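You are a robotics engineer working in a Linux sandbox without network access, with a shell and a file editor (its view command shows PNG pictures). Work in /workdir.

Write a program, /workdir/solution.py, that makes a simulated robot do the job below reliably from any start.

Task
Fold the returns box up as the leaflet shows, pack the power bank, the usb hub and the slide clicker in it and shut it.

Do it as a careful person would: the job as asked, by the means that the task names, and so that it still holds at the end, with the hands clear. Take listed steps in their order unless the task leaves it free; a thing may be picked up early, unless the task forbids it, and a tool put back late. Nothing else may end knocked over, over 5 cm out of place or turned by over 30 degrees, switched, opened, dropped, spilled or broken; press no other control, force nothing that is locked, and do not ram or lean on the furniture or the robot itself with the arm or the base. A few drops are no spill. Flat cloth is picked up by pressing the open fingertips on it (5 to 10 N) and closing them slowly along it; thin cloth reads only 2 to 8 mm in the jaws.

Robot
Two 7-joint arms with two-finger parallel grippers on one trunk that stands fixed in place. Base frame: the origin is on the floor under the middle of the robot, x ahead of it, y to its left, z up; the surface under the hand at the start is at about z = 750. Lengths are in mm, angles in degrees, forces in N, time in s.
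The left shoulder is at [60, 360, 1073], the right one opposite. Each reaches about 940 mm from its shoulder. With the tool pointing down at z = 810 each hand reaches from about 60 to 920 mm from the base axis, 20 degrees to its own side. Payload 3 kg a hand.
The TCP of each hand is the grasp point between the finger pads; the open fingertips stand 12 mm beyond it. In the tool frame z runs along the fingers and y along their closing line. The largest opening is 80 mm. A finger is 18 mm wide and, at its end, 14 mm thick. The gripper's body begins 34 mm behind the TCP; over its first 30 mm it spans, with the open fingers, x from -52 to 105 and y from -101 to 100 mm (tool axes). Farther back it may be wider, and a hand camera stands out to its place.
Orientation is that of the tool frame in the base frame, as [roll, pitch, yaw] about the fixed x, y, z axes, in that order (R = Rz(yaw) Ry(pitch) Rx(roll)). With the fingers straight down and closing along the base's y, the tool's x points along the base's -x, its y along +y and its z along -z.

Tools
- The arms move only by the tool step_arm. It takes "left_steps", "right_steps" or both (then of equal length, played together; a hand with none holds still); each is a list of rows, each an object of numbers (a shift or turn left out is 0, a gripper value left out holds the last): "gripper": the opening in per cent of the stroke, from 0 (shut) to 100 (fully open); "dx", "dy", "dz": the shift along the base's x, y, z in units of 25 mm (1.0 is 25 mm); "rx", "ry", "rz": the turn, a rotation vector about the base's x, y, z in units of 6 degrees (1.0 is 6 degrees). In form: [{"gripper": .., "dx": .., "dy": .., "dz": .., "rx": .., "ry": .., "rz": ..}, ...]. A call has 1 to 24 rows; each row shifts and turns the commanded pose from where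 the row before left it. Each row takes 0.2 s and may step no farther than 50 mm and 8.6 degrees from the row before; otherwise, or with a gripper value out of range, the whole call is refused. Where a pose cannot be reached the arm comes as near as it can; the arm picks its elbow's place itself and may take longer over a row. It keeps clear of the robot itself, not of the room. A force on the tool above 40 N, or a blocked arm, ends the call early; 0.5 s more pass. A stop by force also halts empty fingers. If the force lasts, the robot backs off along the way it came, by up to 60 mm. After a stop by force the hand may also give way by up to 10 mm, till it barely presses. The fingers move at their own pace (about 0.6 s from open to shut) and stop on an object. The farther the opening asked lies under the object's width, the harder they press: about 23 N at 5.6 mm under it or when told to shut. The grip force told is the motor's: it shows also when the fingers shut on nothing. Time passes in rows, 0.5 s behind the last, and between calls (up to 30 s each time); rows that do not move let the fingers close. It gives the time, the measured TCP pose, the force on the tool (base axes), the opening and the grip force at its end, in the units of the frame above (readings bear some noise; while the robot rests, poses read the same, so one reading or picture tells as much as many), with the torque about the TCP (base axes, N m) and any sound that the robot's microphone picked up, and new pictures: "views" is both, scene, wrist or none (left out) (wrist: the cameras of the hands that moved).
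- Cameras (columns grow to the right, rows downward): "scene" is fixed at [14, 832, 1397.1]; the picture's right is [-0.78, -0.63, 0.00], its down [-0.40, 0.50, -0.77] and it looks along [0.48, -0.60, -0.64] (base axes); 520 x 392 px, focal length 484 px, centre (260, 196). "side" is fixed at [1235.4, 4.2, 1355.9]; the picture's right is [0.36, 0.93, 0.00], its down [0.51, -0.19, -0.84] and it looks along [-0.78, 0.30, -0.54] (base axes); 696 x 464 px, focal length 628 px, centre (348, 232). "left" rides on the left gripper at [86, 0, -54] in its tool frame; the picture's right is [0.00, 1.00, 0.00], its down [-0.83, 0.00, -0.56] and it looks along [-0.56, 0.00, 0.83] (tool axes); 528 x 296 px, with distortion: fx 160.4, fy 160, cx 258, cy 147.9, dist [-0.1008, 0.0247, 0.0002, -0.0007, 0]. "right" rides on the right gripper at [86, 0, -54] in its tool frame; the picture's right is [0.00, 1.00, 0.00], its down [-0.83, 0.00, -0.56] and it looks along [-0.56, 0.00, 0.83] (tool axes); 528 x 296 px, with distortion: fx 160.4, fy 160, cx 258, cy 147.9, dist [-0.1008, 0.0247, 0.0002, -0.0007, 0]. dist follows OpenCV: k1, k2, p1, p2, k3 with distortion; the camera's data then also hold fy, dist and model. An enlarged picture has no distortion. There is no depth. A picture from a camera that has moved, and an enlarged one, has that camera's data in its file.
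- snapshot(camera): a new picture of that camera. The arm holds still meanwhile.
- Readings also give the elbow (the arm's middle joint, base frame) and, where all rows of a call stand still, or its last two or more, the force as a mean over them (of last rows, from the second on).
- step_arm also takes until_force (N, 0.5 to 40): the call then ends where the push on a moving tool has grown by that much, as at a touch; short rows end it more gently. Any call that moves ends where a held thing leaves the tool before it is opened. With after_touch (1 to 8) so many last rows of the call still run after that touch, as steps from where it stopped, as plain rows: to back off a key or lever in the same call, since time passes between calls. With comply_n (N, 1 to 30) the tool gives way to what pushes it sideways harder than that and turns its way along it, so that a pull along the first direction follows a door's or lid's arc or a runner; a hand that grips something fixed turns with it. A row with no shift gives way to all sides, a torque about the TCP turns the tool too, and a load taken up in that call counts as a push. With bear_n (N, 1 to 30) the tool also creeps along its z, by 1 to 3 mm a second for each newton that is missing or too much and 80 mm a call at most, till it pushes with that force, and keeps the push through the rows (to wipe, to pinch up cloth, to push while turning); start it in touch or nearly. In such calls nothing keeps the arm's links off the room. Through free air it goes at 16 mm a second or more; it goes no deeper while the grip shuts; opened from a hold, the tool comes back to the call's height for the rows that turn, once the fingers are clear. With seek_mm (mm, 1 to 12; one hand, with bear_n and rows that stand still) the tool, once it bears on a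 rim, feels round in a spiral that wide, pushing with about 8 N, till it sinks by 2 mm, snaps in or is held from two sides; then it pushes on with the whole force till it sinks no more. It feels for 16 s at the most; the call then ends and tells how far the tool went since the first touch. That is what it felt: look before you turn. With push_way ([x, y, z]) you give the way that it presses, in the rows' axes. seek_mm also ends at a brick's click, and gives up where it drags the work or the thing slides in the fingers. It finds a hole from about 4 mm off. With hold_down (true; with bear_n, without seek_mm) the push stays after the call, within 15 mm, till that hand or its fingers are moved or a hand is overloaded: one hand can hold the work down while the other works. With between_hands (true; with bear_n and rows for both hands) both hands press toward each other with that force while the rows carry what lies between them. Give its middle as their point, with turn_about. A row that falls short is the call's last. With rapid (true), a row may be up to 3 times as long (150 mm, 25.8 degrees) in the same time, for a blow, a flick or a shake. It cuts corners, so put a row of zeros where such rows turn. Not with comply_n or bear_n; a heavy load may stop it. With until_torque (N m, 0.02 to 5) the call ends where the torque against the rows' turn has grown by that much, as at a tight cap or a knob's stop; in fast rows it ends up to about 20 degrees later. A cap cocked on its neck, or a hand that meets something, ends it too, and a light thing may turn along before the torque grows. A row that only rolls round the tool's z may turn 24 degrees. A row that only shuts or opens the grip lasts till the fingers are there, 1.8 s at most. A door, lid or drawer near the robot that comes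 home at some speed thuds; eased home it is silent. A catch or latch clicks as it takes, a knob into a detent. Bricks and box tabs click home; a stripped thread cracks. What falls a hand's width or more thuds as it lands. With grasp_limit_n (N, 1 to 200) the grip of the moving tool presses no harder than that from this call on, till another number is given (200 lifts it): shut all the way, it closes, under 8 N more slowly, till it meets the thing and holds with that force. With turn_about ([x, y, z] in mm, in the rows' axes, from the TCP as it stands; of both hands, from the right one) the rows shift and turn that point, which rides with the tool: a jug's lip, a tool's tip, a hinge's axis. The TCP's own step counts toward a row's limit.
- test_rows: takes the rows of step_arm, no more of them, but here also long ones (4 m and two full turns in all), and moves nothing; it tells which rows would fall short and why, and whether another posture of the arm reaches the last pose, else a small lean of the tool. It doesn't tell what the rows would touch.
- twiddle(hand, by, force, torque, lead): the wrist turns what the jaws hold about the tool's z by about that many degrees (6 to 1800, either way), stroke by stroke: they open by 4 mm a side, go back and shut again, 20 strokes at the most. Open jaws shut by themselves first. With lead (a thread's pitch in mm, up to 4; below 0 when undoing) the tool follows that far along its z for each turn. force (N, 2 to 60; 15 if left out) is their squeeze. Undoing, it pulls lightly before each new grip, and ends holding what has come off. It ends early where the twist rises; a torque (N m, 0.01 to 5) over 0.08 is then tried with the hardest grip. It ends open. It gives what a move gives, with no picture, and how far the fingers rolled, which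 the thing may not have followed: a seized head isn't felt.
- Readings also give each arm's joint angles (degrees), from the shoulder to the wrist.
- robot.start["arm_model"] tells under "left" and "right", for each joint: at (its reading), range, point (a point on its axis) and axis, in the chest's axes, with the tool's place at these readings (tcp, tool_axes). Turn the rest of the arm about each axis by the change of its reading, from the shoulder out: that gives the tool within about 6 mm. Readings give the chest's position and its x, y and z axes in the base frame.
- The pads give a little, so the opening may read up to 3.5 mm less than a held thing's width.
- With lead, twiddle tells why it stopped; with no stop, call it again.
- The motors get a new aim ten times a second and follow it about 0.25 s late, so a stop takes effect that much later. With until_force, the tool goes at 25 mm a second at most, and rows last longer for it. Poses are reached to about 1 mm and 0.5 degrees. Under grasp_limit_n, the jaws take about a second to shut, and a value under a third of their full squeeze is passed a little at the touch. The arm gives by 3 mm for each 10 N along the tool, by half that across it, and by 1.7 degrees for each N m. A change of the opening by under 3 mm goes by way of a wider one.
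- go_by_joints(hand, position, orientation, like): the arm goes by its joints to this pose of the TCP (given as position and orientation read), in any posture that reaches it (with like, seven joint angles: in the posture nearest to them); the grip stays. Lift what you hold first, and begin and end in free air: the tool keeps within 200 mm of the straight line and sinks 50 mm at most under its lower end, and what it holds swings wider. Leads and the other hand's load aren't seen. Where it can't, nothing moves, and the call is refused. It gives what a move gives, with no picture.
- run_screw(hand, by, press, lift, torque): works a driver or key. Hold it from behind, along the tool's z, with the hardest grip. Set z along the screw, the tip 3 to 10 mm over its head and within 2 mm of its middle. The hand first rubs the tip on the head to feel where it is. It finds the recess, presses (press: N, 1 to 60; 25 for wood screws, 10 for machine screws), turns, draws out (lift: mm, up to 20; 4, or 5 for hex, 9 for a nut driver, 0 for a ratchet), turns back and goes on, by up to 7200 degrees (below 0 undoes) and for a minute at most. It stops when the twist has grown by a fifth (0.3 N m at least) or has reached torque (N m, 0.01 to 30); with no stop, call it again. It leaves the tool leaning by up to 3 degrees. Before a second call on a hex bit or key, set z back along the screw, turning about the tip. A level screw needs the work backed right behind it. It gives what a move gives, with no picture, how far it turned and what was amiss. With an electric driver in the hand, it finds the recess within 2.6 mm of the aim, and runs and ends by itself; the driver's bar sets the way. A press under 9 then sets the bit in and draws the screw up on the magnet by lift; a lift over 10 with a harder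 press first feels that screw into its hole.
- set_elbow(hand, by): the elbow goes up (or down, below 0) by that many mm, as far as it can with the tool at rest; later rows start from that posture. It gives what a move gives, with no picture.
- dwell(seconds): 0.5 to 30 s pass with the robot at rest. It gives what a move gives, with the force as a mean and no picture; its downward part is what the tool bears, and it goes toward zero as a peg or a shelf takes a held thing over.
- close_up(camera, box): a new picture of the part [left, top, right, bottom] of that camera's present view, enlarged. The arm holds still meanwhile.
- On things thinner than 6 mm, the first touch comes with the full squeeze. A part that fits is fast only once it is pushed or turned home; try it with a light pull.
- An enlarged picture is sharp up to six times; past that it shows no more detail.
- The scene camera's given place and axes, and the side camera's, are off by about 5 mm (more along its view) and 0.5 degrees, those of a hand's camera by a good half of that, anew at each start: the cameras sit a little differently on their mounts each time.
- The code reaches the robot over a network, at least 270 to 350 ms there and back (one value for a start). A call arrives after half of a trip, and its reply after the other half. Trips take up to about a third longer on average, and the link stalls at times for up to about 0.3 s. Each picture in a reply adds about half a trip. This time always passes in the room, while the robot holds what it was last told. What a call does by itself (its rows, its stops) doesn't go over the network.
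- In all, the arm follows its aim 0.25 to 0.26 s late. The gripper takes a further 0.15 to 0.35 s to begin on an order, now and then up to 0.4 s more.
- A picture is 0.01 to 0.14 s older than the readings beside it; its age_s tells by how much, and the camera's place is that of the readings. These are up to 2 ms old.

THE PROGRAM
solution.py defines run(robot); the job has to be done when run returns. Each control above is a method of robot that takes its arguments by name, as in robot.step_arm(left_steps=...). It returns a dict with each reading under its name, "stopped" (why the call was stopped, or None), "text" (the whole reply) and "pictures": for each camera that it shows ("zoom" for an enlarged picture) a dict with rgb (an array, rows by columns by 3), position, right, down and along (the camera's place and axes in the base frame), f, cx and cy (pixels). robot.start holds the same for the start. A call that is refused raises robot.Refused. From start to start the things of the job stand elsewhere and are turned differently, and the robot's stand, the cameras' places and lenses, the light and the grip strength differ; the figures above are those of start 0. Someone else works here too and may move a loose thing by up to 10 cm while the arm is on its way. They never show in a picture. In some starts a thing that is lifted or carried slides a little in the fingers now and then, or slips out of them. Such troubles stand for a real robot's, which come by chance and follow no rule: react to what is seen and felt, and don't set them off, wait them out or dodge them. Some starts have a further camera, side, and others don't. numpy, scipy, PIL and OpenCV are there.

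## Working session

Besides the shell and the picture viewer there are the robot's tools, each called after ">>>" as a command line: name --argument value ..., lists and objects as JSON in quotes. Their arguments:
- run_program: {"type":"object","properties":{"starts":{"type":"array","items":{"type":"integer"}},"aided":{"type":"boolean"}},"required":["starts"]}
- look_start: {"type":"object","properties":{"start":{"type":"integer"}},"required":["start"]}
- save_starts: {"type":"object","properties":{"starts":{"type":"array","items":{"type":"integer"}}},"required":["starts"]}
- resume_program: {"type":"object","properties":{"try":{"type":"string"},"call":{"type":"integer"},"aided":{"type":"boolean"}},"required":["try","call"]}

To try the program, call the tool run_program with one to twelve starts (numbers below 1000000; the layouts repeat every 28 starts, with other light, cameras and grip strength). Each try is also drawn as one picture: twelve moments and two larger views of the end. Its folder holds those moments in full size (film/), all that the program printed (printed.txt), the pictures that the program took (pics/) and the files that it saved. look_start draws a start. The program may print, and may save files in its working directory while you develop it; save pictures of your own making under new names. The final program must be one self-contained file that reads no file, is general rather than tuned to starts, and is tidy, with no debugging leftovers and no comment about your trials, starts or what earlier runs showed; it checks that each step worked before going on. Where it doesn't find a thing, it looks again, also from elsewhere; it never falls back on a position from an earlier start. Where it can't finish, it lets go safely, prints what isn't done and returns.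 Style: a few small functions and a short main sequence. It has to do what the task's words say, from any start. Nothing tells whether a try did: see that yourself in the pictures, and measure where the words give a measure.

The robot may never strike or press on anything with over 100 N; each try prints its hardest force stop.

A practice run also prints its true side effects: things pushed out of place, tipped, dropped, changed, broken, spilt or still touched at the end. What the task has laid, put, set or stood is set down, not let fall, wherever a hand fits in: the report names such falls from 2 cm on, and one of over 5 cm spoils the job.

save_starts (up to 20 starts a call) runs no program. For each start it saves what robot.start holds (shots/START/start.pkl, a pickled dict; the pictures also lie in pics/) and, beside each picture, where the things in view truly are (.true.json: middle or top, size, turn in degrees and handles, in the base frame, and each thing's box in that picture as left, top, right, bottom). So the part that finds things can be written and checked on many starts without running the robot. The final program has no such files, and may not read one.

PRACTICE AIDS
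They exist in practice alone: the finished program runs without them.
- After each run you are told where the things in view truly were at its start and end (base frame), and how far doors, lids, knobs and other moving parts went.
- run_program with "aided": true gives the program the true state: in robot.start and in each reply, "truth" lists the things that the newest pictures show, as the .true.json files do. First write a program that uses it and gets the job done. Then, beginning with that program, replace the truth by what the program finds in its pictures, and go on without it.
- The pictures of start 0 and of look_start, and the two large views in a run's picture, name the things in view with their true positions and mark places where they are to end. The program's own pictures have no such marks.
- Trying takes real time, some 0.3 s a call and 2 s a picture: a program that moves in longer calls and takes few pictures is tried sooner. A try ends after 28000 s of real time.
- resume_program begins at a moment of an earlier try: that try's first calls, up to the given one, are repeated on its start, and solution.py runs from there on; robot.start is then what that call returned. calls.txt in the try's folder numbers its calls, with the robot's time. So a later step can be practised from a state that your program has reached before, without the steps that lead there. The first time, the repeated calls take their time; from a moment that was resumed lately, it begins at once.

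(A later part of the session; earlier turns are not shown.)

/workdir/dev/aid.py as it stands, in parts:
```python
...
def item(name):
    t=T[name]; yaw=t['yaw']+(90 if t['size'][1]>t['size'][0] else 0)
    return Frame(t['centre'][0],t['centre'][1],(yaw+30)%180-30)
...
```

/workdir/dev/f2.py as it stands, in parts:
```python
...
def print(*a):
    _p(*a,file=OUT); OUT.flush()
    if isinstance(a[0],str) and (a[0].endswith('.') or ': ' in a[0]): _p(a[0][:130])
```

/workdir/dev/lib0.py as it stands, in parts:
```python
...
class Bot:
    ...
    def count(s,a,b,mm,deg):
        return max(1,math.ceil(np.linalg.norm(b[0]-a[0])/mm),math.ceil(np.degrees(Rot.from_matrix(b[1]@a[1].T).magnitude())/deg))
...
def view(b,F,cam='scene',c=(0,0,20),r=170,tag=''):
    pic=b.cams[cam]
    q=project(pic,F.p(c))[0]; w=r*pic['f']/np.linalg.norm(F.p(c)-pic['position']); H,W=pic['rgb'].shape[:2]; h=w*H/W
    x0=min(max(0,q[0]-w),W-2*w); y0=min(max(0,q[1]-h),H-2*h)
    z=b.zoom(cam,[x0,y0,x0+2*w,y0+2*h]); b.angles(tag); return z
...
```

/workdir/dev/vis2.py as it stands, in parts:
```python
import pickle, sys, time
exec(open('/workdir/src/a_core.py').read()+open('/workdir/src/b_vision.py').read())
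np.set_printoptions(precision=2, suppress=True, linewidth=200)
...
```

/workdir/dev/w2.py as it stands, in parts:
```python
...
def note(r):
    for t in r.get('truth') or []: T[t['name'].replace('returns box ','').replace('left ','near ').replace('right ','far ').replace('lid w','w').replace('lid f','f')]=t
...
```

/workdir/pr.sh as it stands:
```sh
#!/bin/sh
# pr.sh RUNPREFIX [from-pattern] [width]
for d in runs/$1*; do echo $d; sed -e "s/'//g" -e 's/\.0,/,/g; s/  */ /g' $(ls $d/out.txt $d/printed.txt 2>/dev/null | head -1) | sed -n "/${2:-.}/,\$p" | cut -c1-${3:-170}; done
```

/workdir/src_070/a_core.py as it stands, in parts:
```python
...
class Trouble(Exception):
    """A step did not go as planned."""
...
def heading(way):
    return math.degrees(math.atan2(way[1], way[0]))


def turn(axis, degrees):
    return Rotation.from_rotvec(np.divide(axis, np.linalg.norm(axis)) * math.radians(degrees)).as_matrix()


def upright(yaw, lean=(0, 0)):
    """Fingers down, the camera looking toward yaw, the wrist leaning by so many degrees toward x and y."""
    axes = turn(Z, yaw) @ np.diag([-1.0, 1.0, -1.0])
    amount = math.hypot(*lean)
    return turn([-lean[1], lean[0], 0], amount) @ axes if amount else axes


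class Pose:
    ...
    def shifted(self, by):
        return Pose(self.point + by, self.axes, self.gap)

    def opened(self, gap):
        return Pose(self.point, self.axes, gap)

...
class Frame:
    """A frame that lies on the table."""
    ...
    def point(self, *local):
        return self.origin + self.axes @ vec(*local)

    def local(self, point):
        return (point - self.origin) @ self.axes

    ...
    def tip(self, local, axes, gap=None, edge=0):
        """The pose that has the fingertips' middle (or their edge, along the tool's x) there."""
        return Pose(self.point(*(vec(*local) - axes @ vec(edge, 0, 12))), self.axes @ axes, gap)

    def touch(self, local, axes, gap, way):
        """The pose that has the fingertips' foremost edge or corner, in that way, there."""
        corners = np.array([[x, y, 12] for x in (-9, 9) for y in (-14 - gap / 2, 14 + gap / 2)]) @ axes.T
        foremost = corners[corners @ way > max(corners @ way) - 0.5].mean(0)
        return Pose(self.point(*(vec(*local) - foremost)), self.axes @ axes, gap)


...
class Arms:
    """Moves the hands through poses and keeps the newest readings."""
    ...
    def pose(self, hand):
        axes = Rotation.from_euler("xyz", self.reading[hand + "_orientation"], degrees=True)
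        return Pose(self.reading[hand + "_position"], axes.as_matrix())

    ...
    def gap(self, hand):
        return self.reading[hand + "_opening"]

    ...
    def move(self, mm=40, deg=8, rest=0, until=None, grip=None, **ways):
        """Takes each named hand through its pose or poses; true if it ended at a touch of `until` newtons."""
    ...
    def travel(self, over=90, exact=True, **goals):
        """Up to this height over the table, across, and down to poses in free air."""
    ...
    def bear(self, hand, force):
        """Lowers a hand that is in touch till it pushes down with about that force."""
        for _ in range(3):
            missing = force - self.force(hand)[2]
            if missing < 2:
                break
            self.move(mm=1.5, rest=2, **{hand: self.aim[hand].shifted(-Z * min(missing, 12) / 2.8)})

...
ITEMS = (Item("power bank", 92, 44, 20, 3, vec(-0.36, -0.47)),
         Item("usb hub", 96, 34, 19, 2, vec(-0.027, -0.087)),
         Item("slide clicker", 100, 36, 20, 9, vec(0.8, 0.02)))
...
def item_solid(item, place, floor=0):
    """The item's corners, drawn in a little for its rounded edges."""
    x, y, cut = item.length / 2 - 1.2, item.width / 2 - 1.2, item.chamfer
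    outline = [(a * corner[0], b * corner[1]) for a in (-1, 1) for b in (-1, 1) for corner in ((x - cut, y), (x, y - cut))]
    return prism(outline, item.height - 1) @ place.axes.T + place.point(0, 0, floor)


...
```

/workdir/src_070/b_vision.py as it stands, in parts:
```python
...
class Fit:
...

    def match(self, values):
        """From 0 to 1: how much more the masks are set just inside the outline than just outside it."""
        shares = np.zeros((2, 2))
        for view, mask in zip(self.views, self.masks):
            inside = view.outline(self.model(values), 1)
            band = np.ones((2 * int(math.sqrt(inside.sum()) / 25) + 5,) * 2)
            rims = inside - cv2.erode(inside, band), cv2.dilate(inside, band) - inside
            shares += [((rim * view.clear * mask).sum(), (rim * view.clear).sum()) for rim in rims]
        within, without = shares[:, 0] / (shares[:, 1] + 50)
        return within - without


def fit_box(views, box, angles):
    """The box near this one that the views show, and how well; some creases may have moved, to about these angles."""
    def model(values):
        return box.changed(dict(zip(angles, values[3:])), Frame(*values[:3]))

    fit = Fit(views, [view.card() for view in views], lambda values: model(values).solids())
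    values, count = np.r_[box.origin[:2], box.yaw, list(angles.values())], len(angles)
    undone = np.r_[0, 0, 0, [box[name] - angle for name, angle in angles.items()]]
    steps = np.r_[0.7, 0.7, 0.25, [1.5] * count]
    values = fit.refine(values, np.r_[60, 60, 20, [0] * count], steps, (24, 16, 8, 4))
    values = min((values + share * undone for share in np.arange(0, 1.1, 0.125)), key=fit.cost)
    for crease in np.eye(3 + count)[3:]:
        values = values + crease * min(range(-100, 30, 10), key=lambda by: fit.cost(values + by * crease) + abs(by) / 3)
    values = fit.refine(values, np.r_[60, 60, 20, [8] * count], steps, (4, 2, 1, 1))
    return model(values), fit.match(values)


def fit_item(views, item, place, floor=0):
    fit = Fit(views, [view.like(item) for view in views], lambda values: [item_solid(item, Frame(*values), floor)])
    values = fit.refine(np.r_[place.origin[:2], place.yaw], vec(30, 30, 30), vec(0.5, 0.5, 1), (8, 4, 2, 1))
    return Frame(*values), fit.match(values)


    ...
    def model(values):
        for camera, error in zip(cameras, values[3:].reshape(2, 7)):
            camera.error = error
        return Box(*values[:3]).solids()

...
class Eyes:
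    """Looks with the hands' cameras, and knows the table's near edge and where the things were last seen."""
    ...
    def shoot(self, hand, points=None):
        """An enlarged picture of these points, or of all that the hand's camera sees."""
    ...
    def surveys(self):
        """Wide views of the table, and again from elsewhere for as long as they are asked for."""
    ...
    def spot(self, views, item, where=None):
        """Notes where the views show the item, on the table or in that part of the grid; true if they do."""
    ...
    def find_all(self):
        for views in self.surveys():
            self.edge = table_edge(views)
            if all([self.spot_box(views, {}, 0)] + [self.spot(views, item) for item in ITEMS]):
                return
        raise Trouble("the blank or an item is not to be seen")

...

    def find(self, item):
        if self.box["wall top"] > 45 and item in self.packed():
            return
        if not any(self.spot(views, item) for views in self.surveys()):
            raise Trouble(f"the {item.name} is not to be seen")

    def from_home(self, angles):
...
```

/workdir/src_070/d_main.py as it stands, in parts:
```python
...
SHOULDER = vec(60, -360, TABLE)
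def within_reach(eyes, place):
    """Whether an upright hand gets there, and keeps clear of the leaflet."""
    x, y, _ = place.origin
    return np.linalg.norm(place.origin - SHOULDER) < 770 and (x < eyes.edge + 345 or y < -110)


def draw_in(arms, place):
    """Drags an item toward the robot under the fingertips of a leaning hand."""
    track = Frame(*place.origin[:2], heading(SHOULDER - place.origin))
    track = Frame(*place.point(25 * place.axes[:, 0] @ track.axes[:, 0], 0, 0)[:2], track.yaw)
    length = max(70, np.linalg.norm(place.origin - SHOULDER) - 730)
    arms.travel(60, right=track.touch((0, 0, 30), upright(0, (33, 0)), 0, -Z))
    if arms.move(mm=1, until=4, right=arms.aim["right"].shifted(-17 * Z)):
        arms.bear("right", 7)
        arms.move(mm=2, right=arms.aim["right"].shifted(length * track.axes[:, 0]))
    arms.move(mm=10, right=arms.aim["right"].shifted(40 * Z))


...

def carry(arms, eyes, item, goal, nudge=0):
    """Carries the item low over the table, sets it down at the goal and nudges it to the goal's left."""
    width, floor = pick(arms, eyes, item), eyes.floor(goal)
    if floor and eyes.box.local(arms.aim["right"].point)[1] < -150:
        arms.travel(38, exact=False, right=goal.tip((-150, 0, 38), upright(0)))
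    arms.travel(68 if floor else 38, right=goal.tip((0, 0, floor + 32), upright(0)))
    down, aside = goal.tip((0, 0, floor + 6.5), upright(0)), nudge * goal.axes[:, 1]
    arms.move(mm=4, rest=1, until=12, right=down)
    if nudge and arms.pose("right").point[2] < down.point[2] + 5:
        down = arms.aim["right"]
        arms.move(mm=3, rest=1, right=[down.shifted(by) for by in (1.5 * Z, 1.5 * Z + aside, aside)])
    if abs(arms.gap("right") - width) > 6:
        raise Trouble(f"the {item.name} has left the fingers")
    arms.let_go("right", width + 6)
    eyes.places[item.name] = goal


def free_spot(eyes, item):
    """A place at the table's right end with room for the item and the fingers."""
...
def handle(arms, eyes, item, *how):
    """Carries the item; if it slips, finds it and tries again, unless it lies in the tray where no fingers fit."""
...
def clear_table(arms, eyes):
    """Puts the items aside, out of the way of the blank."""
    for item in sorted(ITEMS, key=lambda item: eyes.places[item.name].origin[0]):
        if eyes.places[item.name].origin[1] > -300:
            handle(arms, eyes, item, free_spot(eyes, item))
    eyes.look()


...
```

```bash
cd /workdir && python3 - <<'E'
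def edit(p,pairs):
    s=open(p).read()
    for a,b in pairs:
        assert s.count(a)==1,a; s=s.replace(a,b)
    open(p,'w').write(s)
edit('src/b_vision.py',[
('''    def match(self, values):
        """From 0 to 1: how much more the masks are set just inside the outline than just outside it."""''',
'''    def match(self, values, rim):
        """From 0 to 1: how much more the masks are set inside the outline than outside, within that share of its size."""'''),
('int(math.sqrt(inside.sum()) / 25)','int(rim * math.sqrt(inside.sum()))'),
('''            rims = inside - cv2.erode(inside, band), cv2.dilate(inside, band) - inside
            shares += [((rim * view.clear * mask).sum(), (rim * view.clear).sum()) for rim in rims]
''','''            sides = inside - cv2.erode(inside, band), cv2.dilate(inside, band) - inside
            shares += [((side * view.clear * mask).sum(), (side * view.clear).sum()) for side in sides]
'''),
('return model(values), fit.match(values)','return model(values), fit.match(values, 0.04)'),
('return Frame(*values), fit.match(values)','return Frame(*values), fit.match(values, 0.14)'),
('''        if not any(self.spot(views, item) for views in self.surveys()):
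            raise Trouble(f"the {item.name} is not to be seen")
''','''        loose = [other for other in ITEMS if other is item or not self.floor(self.places[other.name])]
        for views in self.surveys():
            if item in [other for other in loose if self.spot(views, other)]:
                return
        raise Trouble(f"the {item.name} is not to be seen")
'''),
('''    def find(self, item):
''','''    def find(self, item):
        """Looks for the item in the tray and on the table, and notes where its neighbours lie now."""
'''),
])
s=open('src/d_main.py').read()
a=s.index('def draw_in'); b=s.index('def carry')
s=s[:a]+'''def room(eyes, item, points):
    """How far the points keep from the other items and from the tray."""
    solids = [item_solid(other, eyes.places[other.name]) for other in ITEMS if other is not item]
    if eyes.box["wall top"] > 45:
        solids.append(np.array([eyes.box.point(u, v, 0) for u in (-116, 116) for v in (-92, 92)]))
    hulls = [cv2.convexHull(solid[:, :2].astype(np.float32)) for solid in solids]
    return min(-cv2.pointPolygonTest(hull, point[:2].tolist(), True) for hull in hulls for point in points)


def drag(arms, above, by):
    """Comes down on an item from that pose and drags it under the fingertips."""
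    arms.travel(60, right=above)
    if arms.move(mm=1, until=4, right=above.shifted(-17 * Z)):
        arms.bear("right", 7)
        arms.move(mm=2, right=arms.aim["right"].shifted(by))
    arms.move(mm=10, right=arms.aim["right"].shifted(40 * Z))


def draw_in(arms, place):
    """Drags an item toward the robot with a leaning hand."""
    track = Frame(*place.origin[:2], heading(SHOULDER - place.origin))
    track = Frame(*place.point(25 * place.axes[:, 0] @ track.axes[:, 0], 0, 0)[:2], track.yaw)
    length = max(70, np.linalg.norm(place.origin - SHOULDER) - 730)
    drag(arms, track.touch((0, 0, 30), upright(0, (33, 0)), 0, -Z), length * track.axes[:, 0])


def draw_clear(arms, eyes, item):
    """Drags the item away from whatever leaves no room for the fingers, and not toward the table's edges."""
    def merit(by):
        goal = Frame(*(place.origin + by)[:2], place.yaw)
        safe = within_reach(eyes, goal) and goal.origin[0] > eyes.edge + 55 and goal.origin[1] > -345
        return safe, sum(room(eyes, item, flanks + share * by) for share in (0.3, 0.6, 1))

    place = eyes.places[item.name]
    flanks = np.array([place.point(x, side * item.width / 2, 0) for x in range(-48, 49, 16) for side in (-1, 1)])
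    ways = [turn(Z, angle) @ X * 50 for angle in range(0, 360, 15)]
    drag(arms, place.tip((0, 0, 30), upright(0), 0), max(ways, key=merit))


def hover(arms, eyes, item):
    """Brings the right hand over the item, wherever it has got to, and returns its place."""
    for _ in range(8):
        place = eyes.places[item.name]
        floor, fingers = eyes.floor(place), [place.point(0, side * (item.width / 2 + 18), 0) for side in (-1, 1)]
        if not within_reach(eyes, place):
            draw_in(arms, place)
        elif not floor and room(eyes, item, fingers) < 11:
            draw_clear(arms, eyes, item)
        else:
            arms.travel(right=place.tip((0, 0, 62 if floor else 46), upright(0), 76))
            seen, match = fit_item([eyes.shoot("right", item_solid(item, place))], item, place, floor)
            if match > 0.45:
                eyes.places[item.name] = seen
                if np.linalg.norm(seen.origin - place.origin) < 10 and abs(seen.yaw - place.yaw) < 12:
                    return seen
                continue
        eyes.find(item)
    raise Trouble(f"the hand does not get over the {item.name}")


def pick(arms, eyes, item):
    """Takes the item in the right hand, and returns the opening at which it is held."""
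    place = hover(arms, eyes, item)
    floor = eyes.floor(place)
    arms.move(rest=2, right=place.tip((0, 0, 62 if floor else 32), upright(0), item.width + (10 if floor else 22)))
    if arms.move(mm=5, until=10, right=place.tip((0, 0, floor + 7), upright(0))):
        if not floor:
            draw_clear(arms, eyes, item)
        raise Trouble(f"the fingers met something beside the {item.name}")
    arms.move(rest=6, grip=12, right=arms.aim["right"].opened(0))
    if not 12 < arms.gap("right") < item.width + 5:
        raise Trouble(f"the {item.name} is not in the fingers")
    return arms.gap("right")


'''+s[b:]
open('src/d_main.py','w').write(s)
E
cat > dev/o4.py <<'E'

def crowd(arms,eyes,item,other,gap,slide=0):
    # park item parallel to other, then drag it close
    o=eyes.places[other.name]; side=np.sign(o.local(eyes.places[item.name].origin)[1])
    p=hover(arms,eyes,item); goal=o.point(slide,side*((item.width+other.width)/2+gap),0)
    drag(arms,p.tip((0,0,30),upright(0),0),goal-p.origin); eyes.find(item)
_dc=draw_clear
def draw_clear(arms,eyes,item):
    a=eyes.places[item.name].origin; _dc(arms,eyes,item); print('draw_clear',item.name,a[:2],'to',arms.pose('right').point[:2])
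def run(robot):
    arms=Arms(robot); eyes=Eyes(arms); note(robot.start)
    eyes.find_all(); clear_table(arms,eyes)
    a,b,c=sorted(ITEMS,key=lambda i:eyes.places[i.name].origin[0])
    crowd(arms,eyes,a,b,5); crowd(arms,eyes,c,b,6,10)
    handle(arms,eyes,b,Frame(560,-170,90)); eyes.find(b)
    handle(arms,eyes,b,free_spot(eyes,b)); 
    a,b,c=sorted(ITEMS,key=lambda i:eyes.places[i.name].origin[0])
    crowd(arms,eyes,a,b,4,-10)
    handle(arms,eyes,a,Frame(560,-170,90)); eyes.find(a)
    print('done.')
E
./mk.sh src/*.py dev/w2.py dev/o4.py dev/f2.py && echo built
```

```text
built
```

>>> run_program --starts '[1016,1023,1017]' --aided true

```text
start 1016: the program ran to its end; ended at 396 s after 189 calls; force stops 0; side effects: none; picture: runs/071_start1016/film.png
truly, at the start (base frame, mm): returns box middle [704.0, 194.0, 751.0], turned -1.0 degrees; power bank middle [482.0, -118.0, 760.0], turned 20.0 degrees; returns box inside top [704.0, 196.0, 753.0], turned -1.0 degrees; usb hub middle [605.0, -81.0, 759.0], turned -60.0 degrees; slide clicker middle [799.0, -72.0, 760.0], turned 72.0 degrees; returns box left back ear middle [579.0, 298.0, 751.0], turned to 0.0 degrees (shut 90.0, open 0.0); returns box left side middle [577.0, 196.0, 751.0], turned to 0.0 degrees (shut 90.0, open 0.0); returns box back wall middle [706.0, 297.0, 751.0], turned to -0.0 degrees (shut 90.0, open 0.0); returns box inner wall middle [702.0, 35.0, 751.0], turned to -0.0 degrees (shut 90.0, open 0.0); returns box left lid wing middle [591.0, 398.0, 751.0], turned to 0.0 degrees (shut 90.0, open 0.0); returns box left front ear middle [576.0, 94.0, 751.0], turned to -0.0 degrees (shut 90.0, open 0.0); returns box wall top middle [702.0, 63.0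, 751.0], turned to -0.0 degrees (shut 90.0, open 0.0); returns box lid middle [707.0, 393.0, 751.0], turned to 0.0 degrees (shut 90.0, open 0.0); returns box front wall middle [703.0, 92.0, 751.0], turned to -0.0 degrees (shut 90.0, open 0.0); returns box right back ear middle [833.0, 294.0, 751.0], turned to 0.0 degrees (shut 90.0, open 0.0); returns box right side middle [832.0, 192.0, 751.0], turned to 0.0 degrees (shut 90.0, open 0.0)
truly, at the end (base frame, mm): returns box middle [704.0, 194.0, 751.0], turned -1.0 degrees; power bank middle [559.0, -167.0, 760.0], turned 0.0 degrees; returns box inside top [704.0, 196.0, 753.0], turned -1.0 degrees; usb hub middle [702.0, -325.0, 759.0], turned -90.0 degrees; slide clicker middle [612.0, -319.0, 760.0], turned -180.0 degrees; returns box left front ear middle [576.0, 94.0, 751.0], turned to -0.0 degrees (shut 90.0, open 0.0); returns box left lid wing middle [591.0, 398.0, 751.0], turned to 0.0 degrees (shut 90.0, open 0.0); returns box inner wall middle [702.0, 35.0, 751.0], turned to -0.0 degrees (shut 90.0, open 0.0); returns box wall top middle [702.0, 63.0, 751.0], turned to -0.0 degrees (shut 90.0, open 0.0); returns box left back ear middle [579.0, 298.0, 751.0], turned to 0.0 degrees (shut 90.0, open 0.0); returns box front wall middle [703.0, 92.0, 751.0], turned to -0.0 degrees (shut 90.0, open 0.0); returns box lid flap middle [709.0, 486.0, 751.0], turned to 0.0 degrees (shut 90.0, open 0.0); returns box lid middle [707.0, 393.0, 751.0], turned to 0.0 degrees (shut 90.0, open 0.0); returns box left side middle [577.0, 196.0, 751.0], turned to 0.0 degrees (shut 90.0, open 0.0); returns box back wall middle [706.0, 297.0, 751.0], turned to -0.0 degrees (shut 90.0, open 0.0)
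truly, parts that move: returns box left back ear turns from 90 (shut) to 0 (open) degrees: 0 at the start, 0 to 0 on the way, 0 at the end; returns box left side turns from 90 (shut) to 0 (open) degrees: 0 at the start, 0 to 0 on the way, 0 at the end; returns box back wall turns from 90 (shut) to 0 (open) degrees: -0 at the start, -0 to -0 on the way, -0 at the end; returns box inner wall turns from 90 (shut) to 0 (open) degrees: -0 at the start, -0 to -0 on the way, -0 at the end; returns box left lid wing turns from 90 (shut) to 0 (open) degrees: 0 at the start, 0 to 0 on the way, 0 at the end; returns box left front ear turns from 90 (shut) to 0 (open) degrees: -0 at the start, -0 to -0 on the way, -0 at the end; returns box wall top turns from 90 (shut) to 0 (open) degrees: -0 at the start, -0 to -0 on the way, -0 at the end; returns box lid turns from 90 (shut) to 0 (open) degrees: 0 at the start, 0 to 0 on the way, 0 at the end
done.

start 1023: the program ran to its end; ended at 345 s after 177 calls; force stops 1, the hardest at 40 N; side effects: none; picture: runs/071_start1023/film.png
truly, at the start (base frame, mm): returns box middle [534.0, 132.0, 751.0], turned 2.0 degrees; power bank middle [392.0, -56.0, 760.0], turned 47.0 degrees; returns box inside top [533.0, 134.0, 753.0], turned 2.0 degrees; usb hub middle [561.0, -175.0, 759.0], turned -104.0 degrees; slide clicker middle [703.0, -123.0, 760.0], turned -35.0 degrees; returns box back wall middle [530.0, 234.0, 751.0], turned to -0.0 degrees (shut 90.0, open 0.0); returns box inner wall middle [540.0, -28.0, 751.0], turned to -0.0 degrees (shut 90.0, open 0.0); returns box wall top middle [539.0, 1.0, 751.0], turned to -0.0 degrees (shut 90.0, open 0.0); returns box left side middle [406.0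, 127.0, 751.0], turned to 0.0 degrees (shut 90.0, open 0.0); returns box left back ear middle [403.0, 229.0, 751.0], turned to 0.0 degrees (shut 90.0, open 0.0); returns box right side middle [661.0, 137.0, 751.0], turned to 0.0 degrees (shut 90.0, open 0.0); returns box right back ear middle [656.0, 239.0, 751.0], turned to 0.0 degrees (shut 90.0, open 0.0); returns box front wall middle [538.0, 30.0, 751.0], turned to -0.0 degrees (shut 90.0, open 0.0); returns box lid middle [526.0, 331.0, 751.0], turned to 0.0 degrees (shut 90.0, open 0.0); leaflet middle [814.0, 188.0, 883.0], turned -95.0 degrees; returns box left lid wing middle [409.0, 330.0, 751.0], turned to 0.0 degrees (shut 90.0, open 0.0)
truly, at the end (base frame, mm): returns box middle [534.0, 132.0, 751.0], turned 2.0 degrees; power bank middle [560.0, -169.0, 760.0], turned 0.0 degrees; returns box inside top [533.0, 134.0, 753.0], turned 2.0 degrees; usb hub middle [599.0, -329.0, 759.0], turned -90.0 degrees; slide clicker middle [510.0, -322.0, 760.0], turned 0.0 degrees; returns box inner wall middle [540.0, -28.0, 751.0], turned to -0.0 degrees (shut 90.0, open 0.0); returns box wall top middle [539.0, 1.0, 751.0], turned to -0.0 degrees (shut 90.0, open 0.0); returns box front wall middle [538.0, 30.0, 751.0], turned to -0.0 degrees (shut 90.0, open 0.0); returns box left front ear middle [411.0, 24.0, 751.0], turned to -0.0 degrees (shut 90.0, open 0.0); returns box right front ear middle [664.0, 34.0, 751.0], turned to -0.0 degrees (shut 90.0, open 0.0); returns box lid flap middle [522.0, 423.0, 751.0], turned to 0.0 degrees (shut 90.0, open 0.0); returns box lid middle [526.0, 331.0, 751.0], turned to 0.0 degrees (shut 90.0, open 0.0); returns box right lid wing middle [642.0, 339.0, 751.0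], turned to 0.0 degrees (shut 90.0, open 0.0); returns box left side middle [406.0, 127.0, 751.0], turned to 0.0 degrees (shut 90.0, open 0.0); returns box left lid wing middle [409.0, 330.0, 751.0], turned to 0.0 degrees (shut 90.0, open 0.0); returns box right side middle [661.0, 137.0, 751.0], turned to 0.0 degrees (shut 90.0, open 0.0)
truly, parts that move: returns box back wall turns from 90 (shut) to 0 (open) degrees: -0 at the start, -0 to -0 on the way, -0 at the end; returns box inner wall turns from 90 (shut) to 0 (open) degrees: -0 at the start, -0 to -0 on the way, -0 at the end; returns box wall top turns from 90 (shut) to 0 (open) degrees: -0 at the start, -0 to -0 on the way, -0 at the end; returns box left side turns from 90 (shut) to 0 (open) degrees: 0 at the start, 0 to 0 on the way, 0 at the end; returns box left back ear turns from 90 (shut) to 0 (open) degrees: 0 at the start, 0 to 0 on the way, 0 at the end; returns box right side turns from 90 (shut) to 0 (open) degrees: 0 at the start, 0 to 0 on the way, 0 at the end; returns box right back ear turns from 90 (shut) to 0 (open) degrees: 0 at the start, 0 to 0 on the way, 0 at the end; returns box front wall turns from 90 (shut) to 0 (open) degrees: -0 at the start, -0 to -0 on the way, -0 at the end
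carry: stopped in row 20 (right hand): the force on the tool passed its limit at 40 N (the readings are from after the stop); the 
done.

start 1017: the program ran to its end; ended at 357 s after 182 calls; force stops 0; side effects: none; picture: runs/071_start1017/film.png
truly, at the start (base frame, mm): returns box middle [448.0, 176.0, 751.0], turned 24.0 degrees; power bank middle [367.0, -133.0, 760.0], turned 86.0 degrees; returns box inside top [447.0, 177.0, 753.0], turned 24.0 degrees; usb hub middle [468.0, -219.0, 759.0], turned -77.0 degrees; slide clicker middle [584.0, -98.0, 760.0], turned -168.0 degrees; returns box right side middle [564.0, 228.0, 751.0], turned to 0.0 degrees (shut 90.0, open 0.0); returns box right front ear middle [606.0, 135.0, 751.0], turned to -0.0 degrees (shut 90.0, open 0.0); returns box right back ear middle [521.0, 321.0, 751.0], turned to 0.0 degrees (shut 90.0, open 0.0); leaflet middle [912.0, 184.0, 883.0], turned -90.0 degrees; returns box right lid wing middle [470.0, 408.0, 751.0], turned to 0.0 degrees (shut 90.0, open 0.0); returns box front wall middle [490.0, 83.0, 751.0], turned to -0.0 degrees (shut 90.0, open 0.0); returns box back wall middle [406.0, 269.0, 751.0], turned to -0.0 degrees (shut 90.0, open 0.0); returns box wall top middle [502.0, 56.0, 751.0], turned to -0.0 degrees (shut 90.0, open 0.0); returns box inner wall middle [514.0, 31.0, 751.0], turned to -0.0 degrees (shut 90.0, open 0.0); returns box lid middle [365.0, 357.0, 751.0], turned to -0.0 degrees (shut 90.0, open 0.0); returns box left side middle [332.0, 123.0, 751.0], turned to 0.0 degrees (shut 90.0, open 0.0)
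truly, at the end (base frame, mm): returns box middle [448.0, 176.0, 751.0], turned 24.0 degrees; power bank middle [560.0, -171.0, 760.0], turned 179.0 degrees; returns box inside top [447.0, 177.0, 753.0], turned 24.0 degrees; usb hub middle [599.0, -329.0, 759.0], turned -90.0 degrees; slide clicker middle [508.0, -321.0, 760.0], turned 180.0 degrees; returns box inner wall middle [514.0, 31.0, 751.0], turned to -0.0 degrees (shut 90.0, open 0.0); returns box wall top middle [502.0, 56.0, 751.0], turned to -0.0 degrees (shut 90.0, open 0.0); returns box front wall middle [490.0, 83.0, 751.0], turned to -0.0 degrees (shut 90.0, open 0.0); returns box left front ear middle [375.0, 30.0, 751.0], turned to -0.0 degrees (shut 90.0, open 0.0); returns box right lid wing middle [470.0, 408.0, 751.0], turned to 0.0 degrees (shut 90.0, open 0.0); returns box right back ear middle [521.0, 321.0, 751.0], turned to 0.0 degrees (shut 90.0, open 0.0); returns box right front ear middle [606.0, 135.0, 751.0], turned to -0.0 degrees (shut 90.0, open 0.0); returns box lid middle [365.0, 357.0, 751.0], turned to -0.0 degrees (shut 90.0, open 0.0); returns box lid flap middle [327.0, 441.0, 751.0], turned to 0.0 degrees (shut 90.0, open 0.0); returns box back wall middle [406.0, 269.0, 751.0], turned to -0.0 degrees (shut 90.0, open 0.0); returns box left side middle [332.0, 123.0, 751.0], turned to 0.0 degrees (shut 90.0, open 0.0)
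truly, parts that move: returns box right side turns from 90 (shut) to 0 (open) degrees: 0 at the start, 0 to 0 on the way, 0 at the end; returns box right front ear turns from 90 (shut) to 0 (open) degrees: -0 at the start, -0 to -0 on the way, -0 at the end; returns box right back ear turns from 90 (shut) to 0 (open) degrees: 0 at the start, 0 to 0 on the way, 0 at the end; returns box right lid wing turns from 90 (shut) to 0 (open) degrees: 0 at the start, 0 to 0 on the way, 0 at the end; returns box front wall turns from 90 (shut) to 0 (open) degrees: -0 at the start, -0 to -0 on the way, -0 at the end; returns box back wall turns from 90 (shut) to 0 (open) degrees: -0 at the start, -0 to -0 on the way, -0 at the end; returns box wall top turns from 90 (shut) to 0 (open) degrees: -0 at the start, -0 to -0 on the way, -0 at the end; returns box inner wall turns from 90 (shut) to 0 (open) degrees: -0 at the start, -0 to -0 on the way, -0 at the end
carry: stopped in row 7 (right hand): the held thing left the tool; the commanded pose is now the measured one
done.
```

```bash
cd /workdir && ./pr.sh 071 . 130 | grep -v "^find_all"
```

```text
runs/071_start1016
 hover power bank 8 0.91 [-0. 0.2] [ 2. -1.8]
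 hover usb hub 19 0.87 [-0.9 5.3] [ 2.1 -1.7]
find 40 420.0 {power: [480, -328, 90.0], usb h: [572, -332, 90.0], slide: [736, -104, -20.0]} 
 hover slide clicker 43 0.89 [-5. 6.9] [-2. -0.1]
carry 56 121 [706.1 191.3] -0.8 err [ 2.1 -2.7] clk 0
 hover power bank 59 0.16 [-1.2 16.7] [ 3.8 -84.3]
find 64 420.0 {power: [480, -232, 90.0], usb h: [572, -332, 90.0], slide: [660, -336, 90.0]} 
 hover power bank 67 0.93 [-3.2 3.5] [ 1.8 -1.5]
find 80 420.0 {power: [532, -336, 90.0], usb h: [572, -332, 90.0], slide: [660, -336, 90.0]} 
 hover slide clicker 83 0.92 [1.1 4.9] [ 1.1 -2.1]
find 96 420.0 {power: [532, -336, 90.0], usb h: [572, -332, 90.0], slide: [612, -324, 90.0]} 
draw_clear usb hub [ 572. -332.] to [ 570.7 -284.5]
find 108 420.0 {power: [532, -336, 90.0], usb h: [572, -280, 90.0], slide: [612, -324, 90.0]} 
draw_clear usb hub [ 572. -280.] to [ 571.9 -228.8]
find 120 420.0 {power: [528, -336, 90.0], usb h: [572, -232, 90.0], slide: [612, -324, 90.0]} 
 hover usb hub 123 0.89 [0.5 1.3] [ 1.5 -1.7]
find 136 420.0 {power: [528, -336, 90.0], usb h: [564, -172, 90.0], slide: [612, -324, 90.0]} 
 hover usb hub 139 0.89 [-1.5 4.1] [ 1.5 -1.9]
 hover power bank 150 0.91 [0.7 1.2] [ 1.7 -2.8]
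find 161 420.0 {power: [572, -336, 90.0], usb h: [704, -328, 90.0], slide: [612, -324, 90.0]} 
draw_clear power bank [ 572. -336.] to [ 524.9 -336.3]
find 173 420.0 {power: [520, -336, 90.0], usb h: [708, -328, 90.0], slide: [616, -324, 90.0]} 
 hover power bank 176 0.92 [0.6 0.9] [ 1.6 -2.1]
find 189 420.0 {power: [560, -172, 90.0], usb h: [704, -328, 90.0], slide: [612, -324, 90.0]} 
done.
runs/071_start1017
 hover power bank 8 0.78 [-1.3 0.8] [-0.3 1.8]
 hover usb hub 19 0.91 [-0.4 1.2] [-0.4 0.2]
 hover slide clicker 30 0.85 [-0.8 -0.6] [-0.8 1.4]
carry 43 82 [447.6 177.3] 24.5 err [-0.4 1.3] clk 0
 hover power bank 46 0.85 [-0.8 0. ] [-0.8 2. ]
find 57 272.0 {power: [428, -332, 90.0], usb h: [468, -328, 90.0], slide: [560, -328, 90.0]} 
 hover slide clicker 60 0.86 [-0.3 -1.1] [-0.3 1.9]
find 72 272.0 {power: [428, -332, 90.0], usb h: [468, -328, 90.0], slide: [508, -320, 90.0]} 
draw_clear usb hub [ 468. -328.] to [ 467.5 -277.9]
find 84 272.0 {power: [428, -332, 90.0], usb h: [472, -280, 80.0], slide: [508, -320, 90.0]} 
draw_clear usb hub [ 472. -280.] to [ 473.6 -232.1]
find 96 272.0 {power: [428, -332, 90.0], usb h: [472, -228, 90.0], slide: [508, -320, 90.0]} 
 hover usb hub 99 0.91 [-0.9 -1.9] [-0.9 1.1]
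find 112 272.0 {power: [428, -332, 90.0], usb h: [560, -172, 90.0], slide: [508, -320, 90.0]} 
 hover usb hub 115 0.91 [0.2 0.3] [-0.8 1.3]
carry: stopped in row 7 (right hand): the held thing left the tool; the commanded pose is now the measured one
find 128 272.0 {power: [424, -332, 90.0], usb h: [564, -180, 80.0], slide: [508, -320, 90.0]} 
 hover usb hub 131 0.91 [0.1 0.5] [0.1 1.5]
 hover power bank 142 0.83 [0.2 0.5] [0.2 0.5]
find 153 272.0 {power: [464, -328, 90.0], usb h: [596, -328, 90.0], slide: [508, -320, 90.0]} 
draw_clear power bank [ 464. -328.] to [ 411. -326.4]
find 166 272.0 {power: [416, -328, 90.0], usb h: [596, -328, 90.0], slide: [508, -320, 90.0]} 
 hover power bank 169 0.83 [-1.3 1.5] [-0.3 1.5]
find 182 272.0 {power: [560, -172, 90.0], usb h: [596, -328, 90.0], slide: [508, -320, 90.0]} 
done.
runs/071_start1023
 hover power bank 8 0.81 [2.1 7.7] [ 2.1 -0.3]
 hover usb hub 19 0.77 [1.1 3.8] [ 0.1 -1.2]
 hover slide clicker 30 0.81 [-2.1 1.7] [-1.1 -3.3]
carry 43 80 [531.7 128.1] 1.8 err [-2.3 -3.9] clk 0
 hover power bank 46 0.82 [ 1.3 -0.7] [ 0.3 -1.7]
find 57 320.0 {power: [424, -336, 90.0], usb h: [468, -336, 90.0], slide: [560, -336, 90.0]} 
 hover slide clicker 60 0.81 [0.7 6. ] [ 0.7 -3. ]
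find 73 320.0 {power: [424, -336, 90.0], usb h: [468, -336, 90.0], slide: [508, -328, 90.0]} 
carry: stopped in row 20 (right hand): the force on the tool passed its limit at 40 N (the readings are from after the stop); the 
find 87 320.0 {power: [424, -336, 90.0], usb h: [472, -300, 90.0], slide: [508, -328, 90.0]} 
draw_clear usb hub [ 472. -300.] to [ 471. -249.1]
find 99 320.0 {power: [424, -336, 90.0], usb h: [472, -252, 90.0], slide: [508, -328, 90.0]} 
 hover usb hub 102 0.76 [1.8 8.1] [-0.2 0.1]
find 115 320.0 {power: [424, -336, 90.0], usb h: [560, -176, 90.0], slide: [508, -328, 90.0]} 
 hover usb hub 118 0.0 [0.1 6.7] [ 50.1 -49.3]
find 123 320.0 {power: [424, -336, 90.0], usb h: [508, -128, 90.0], slide: [508, -328, 90.0]} 
 hover usb hub 126 0.76 [2.6 6.9] [ 0.6 -1.1]
 hover power bank 137 0.81 [0.2 7.8] [0.2 0.8]
find 149 320.0 {power: [464, -348, 90.0], usb h: [600, -336, 90.0], slide: [508, -328, 90.0]} 
draw_clear power bank [ 464. -348.] to [ 416.1 -334.7]
find 161 320.0 {power: [412, -332, 90.0], usb h: [600, -336, 90.0], slide: [508, -328, 90.0]} 
 hover power bank 164 0.82 [3.9 4.2] [-0.1 -0.8]
find 177 320.0 {power: [560, -176, 90.0], usb h: [600, -336, 90.0], slide: [508, -328, 90.0]} 
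done.
```

```bash
cd /workdir && ls && wc -l src/*.py && cat mk.sh
```

```text
__pycache__
ck
dev
geo.py
mk.sh
mont.py
pics
pr.sh
runs
shots
solution.py
solution_067.py
solution_070.py
src
src_063
src_064
src_065
src_066
src_067
src_070
start0
summ.py
v
  324 src/a_core.py
  304 src/b_vision.py
  376 src/c_steps.py
  247 src/d_main.py
 1251 total
#!/bin/bash
cat "$@" > /workdir/solution.py && python3 -m py_compile /workdir/solution.py
```

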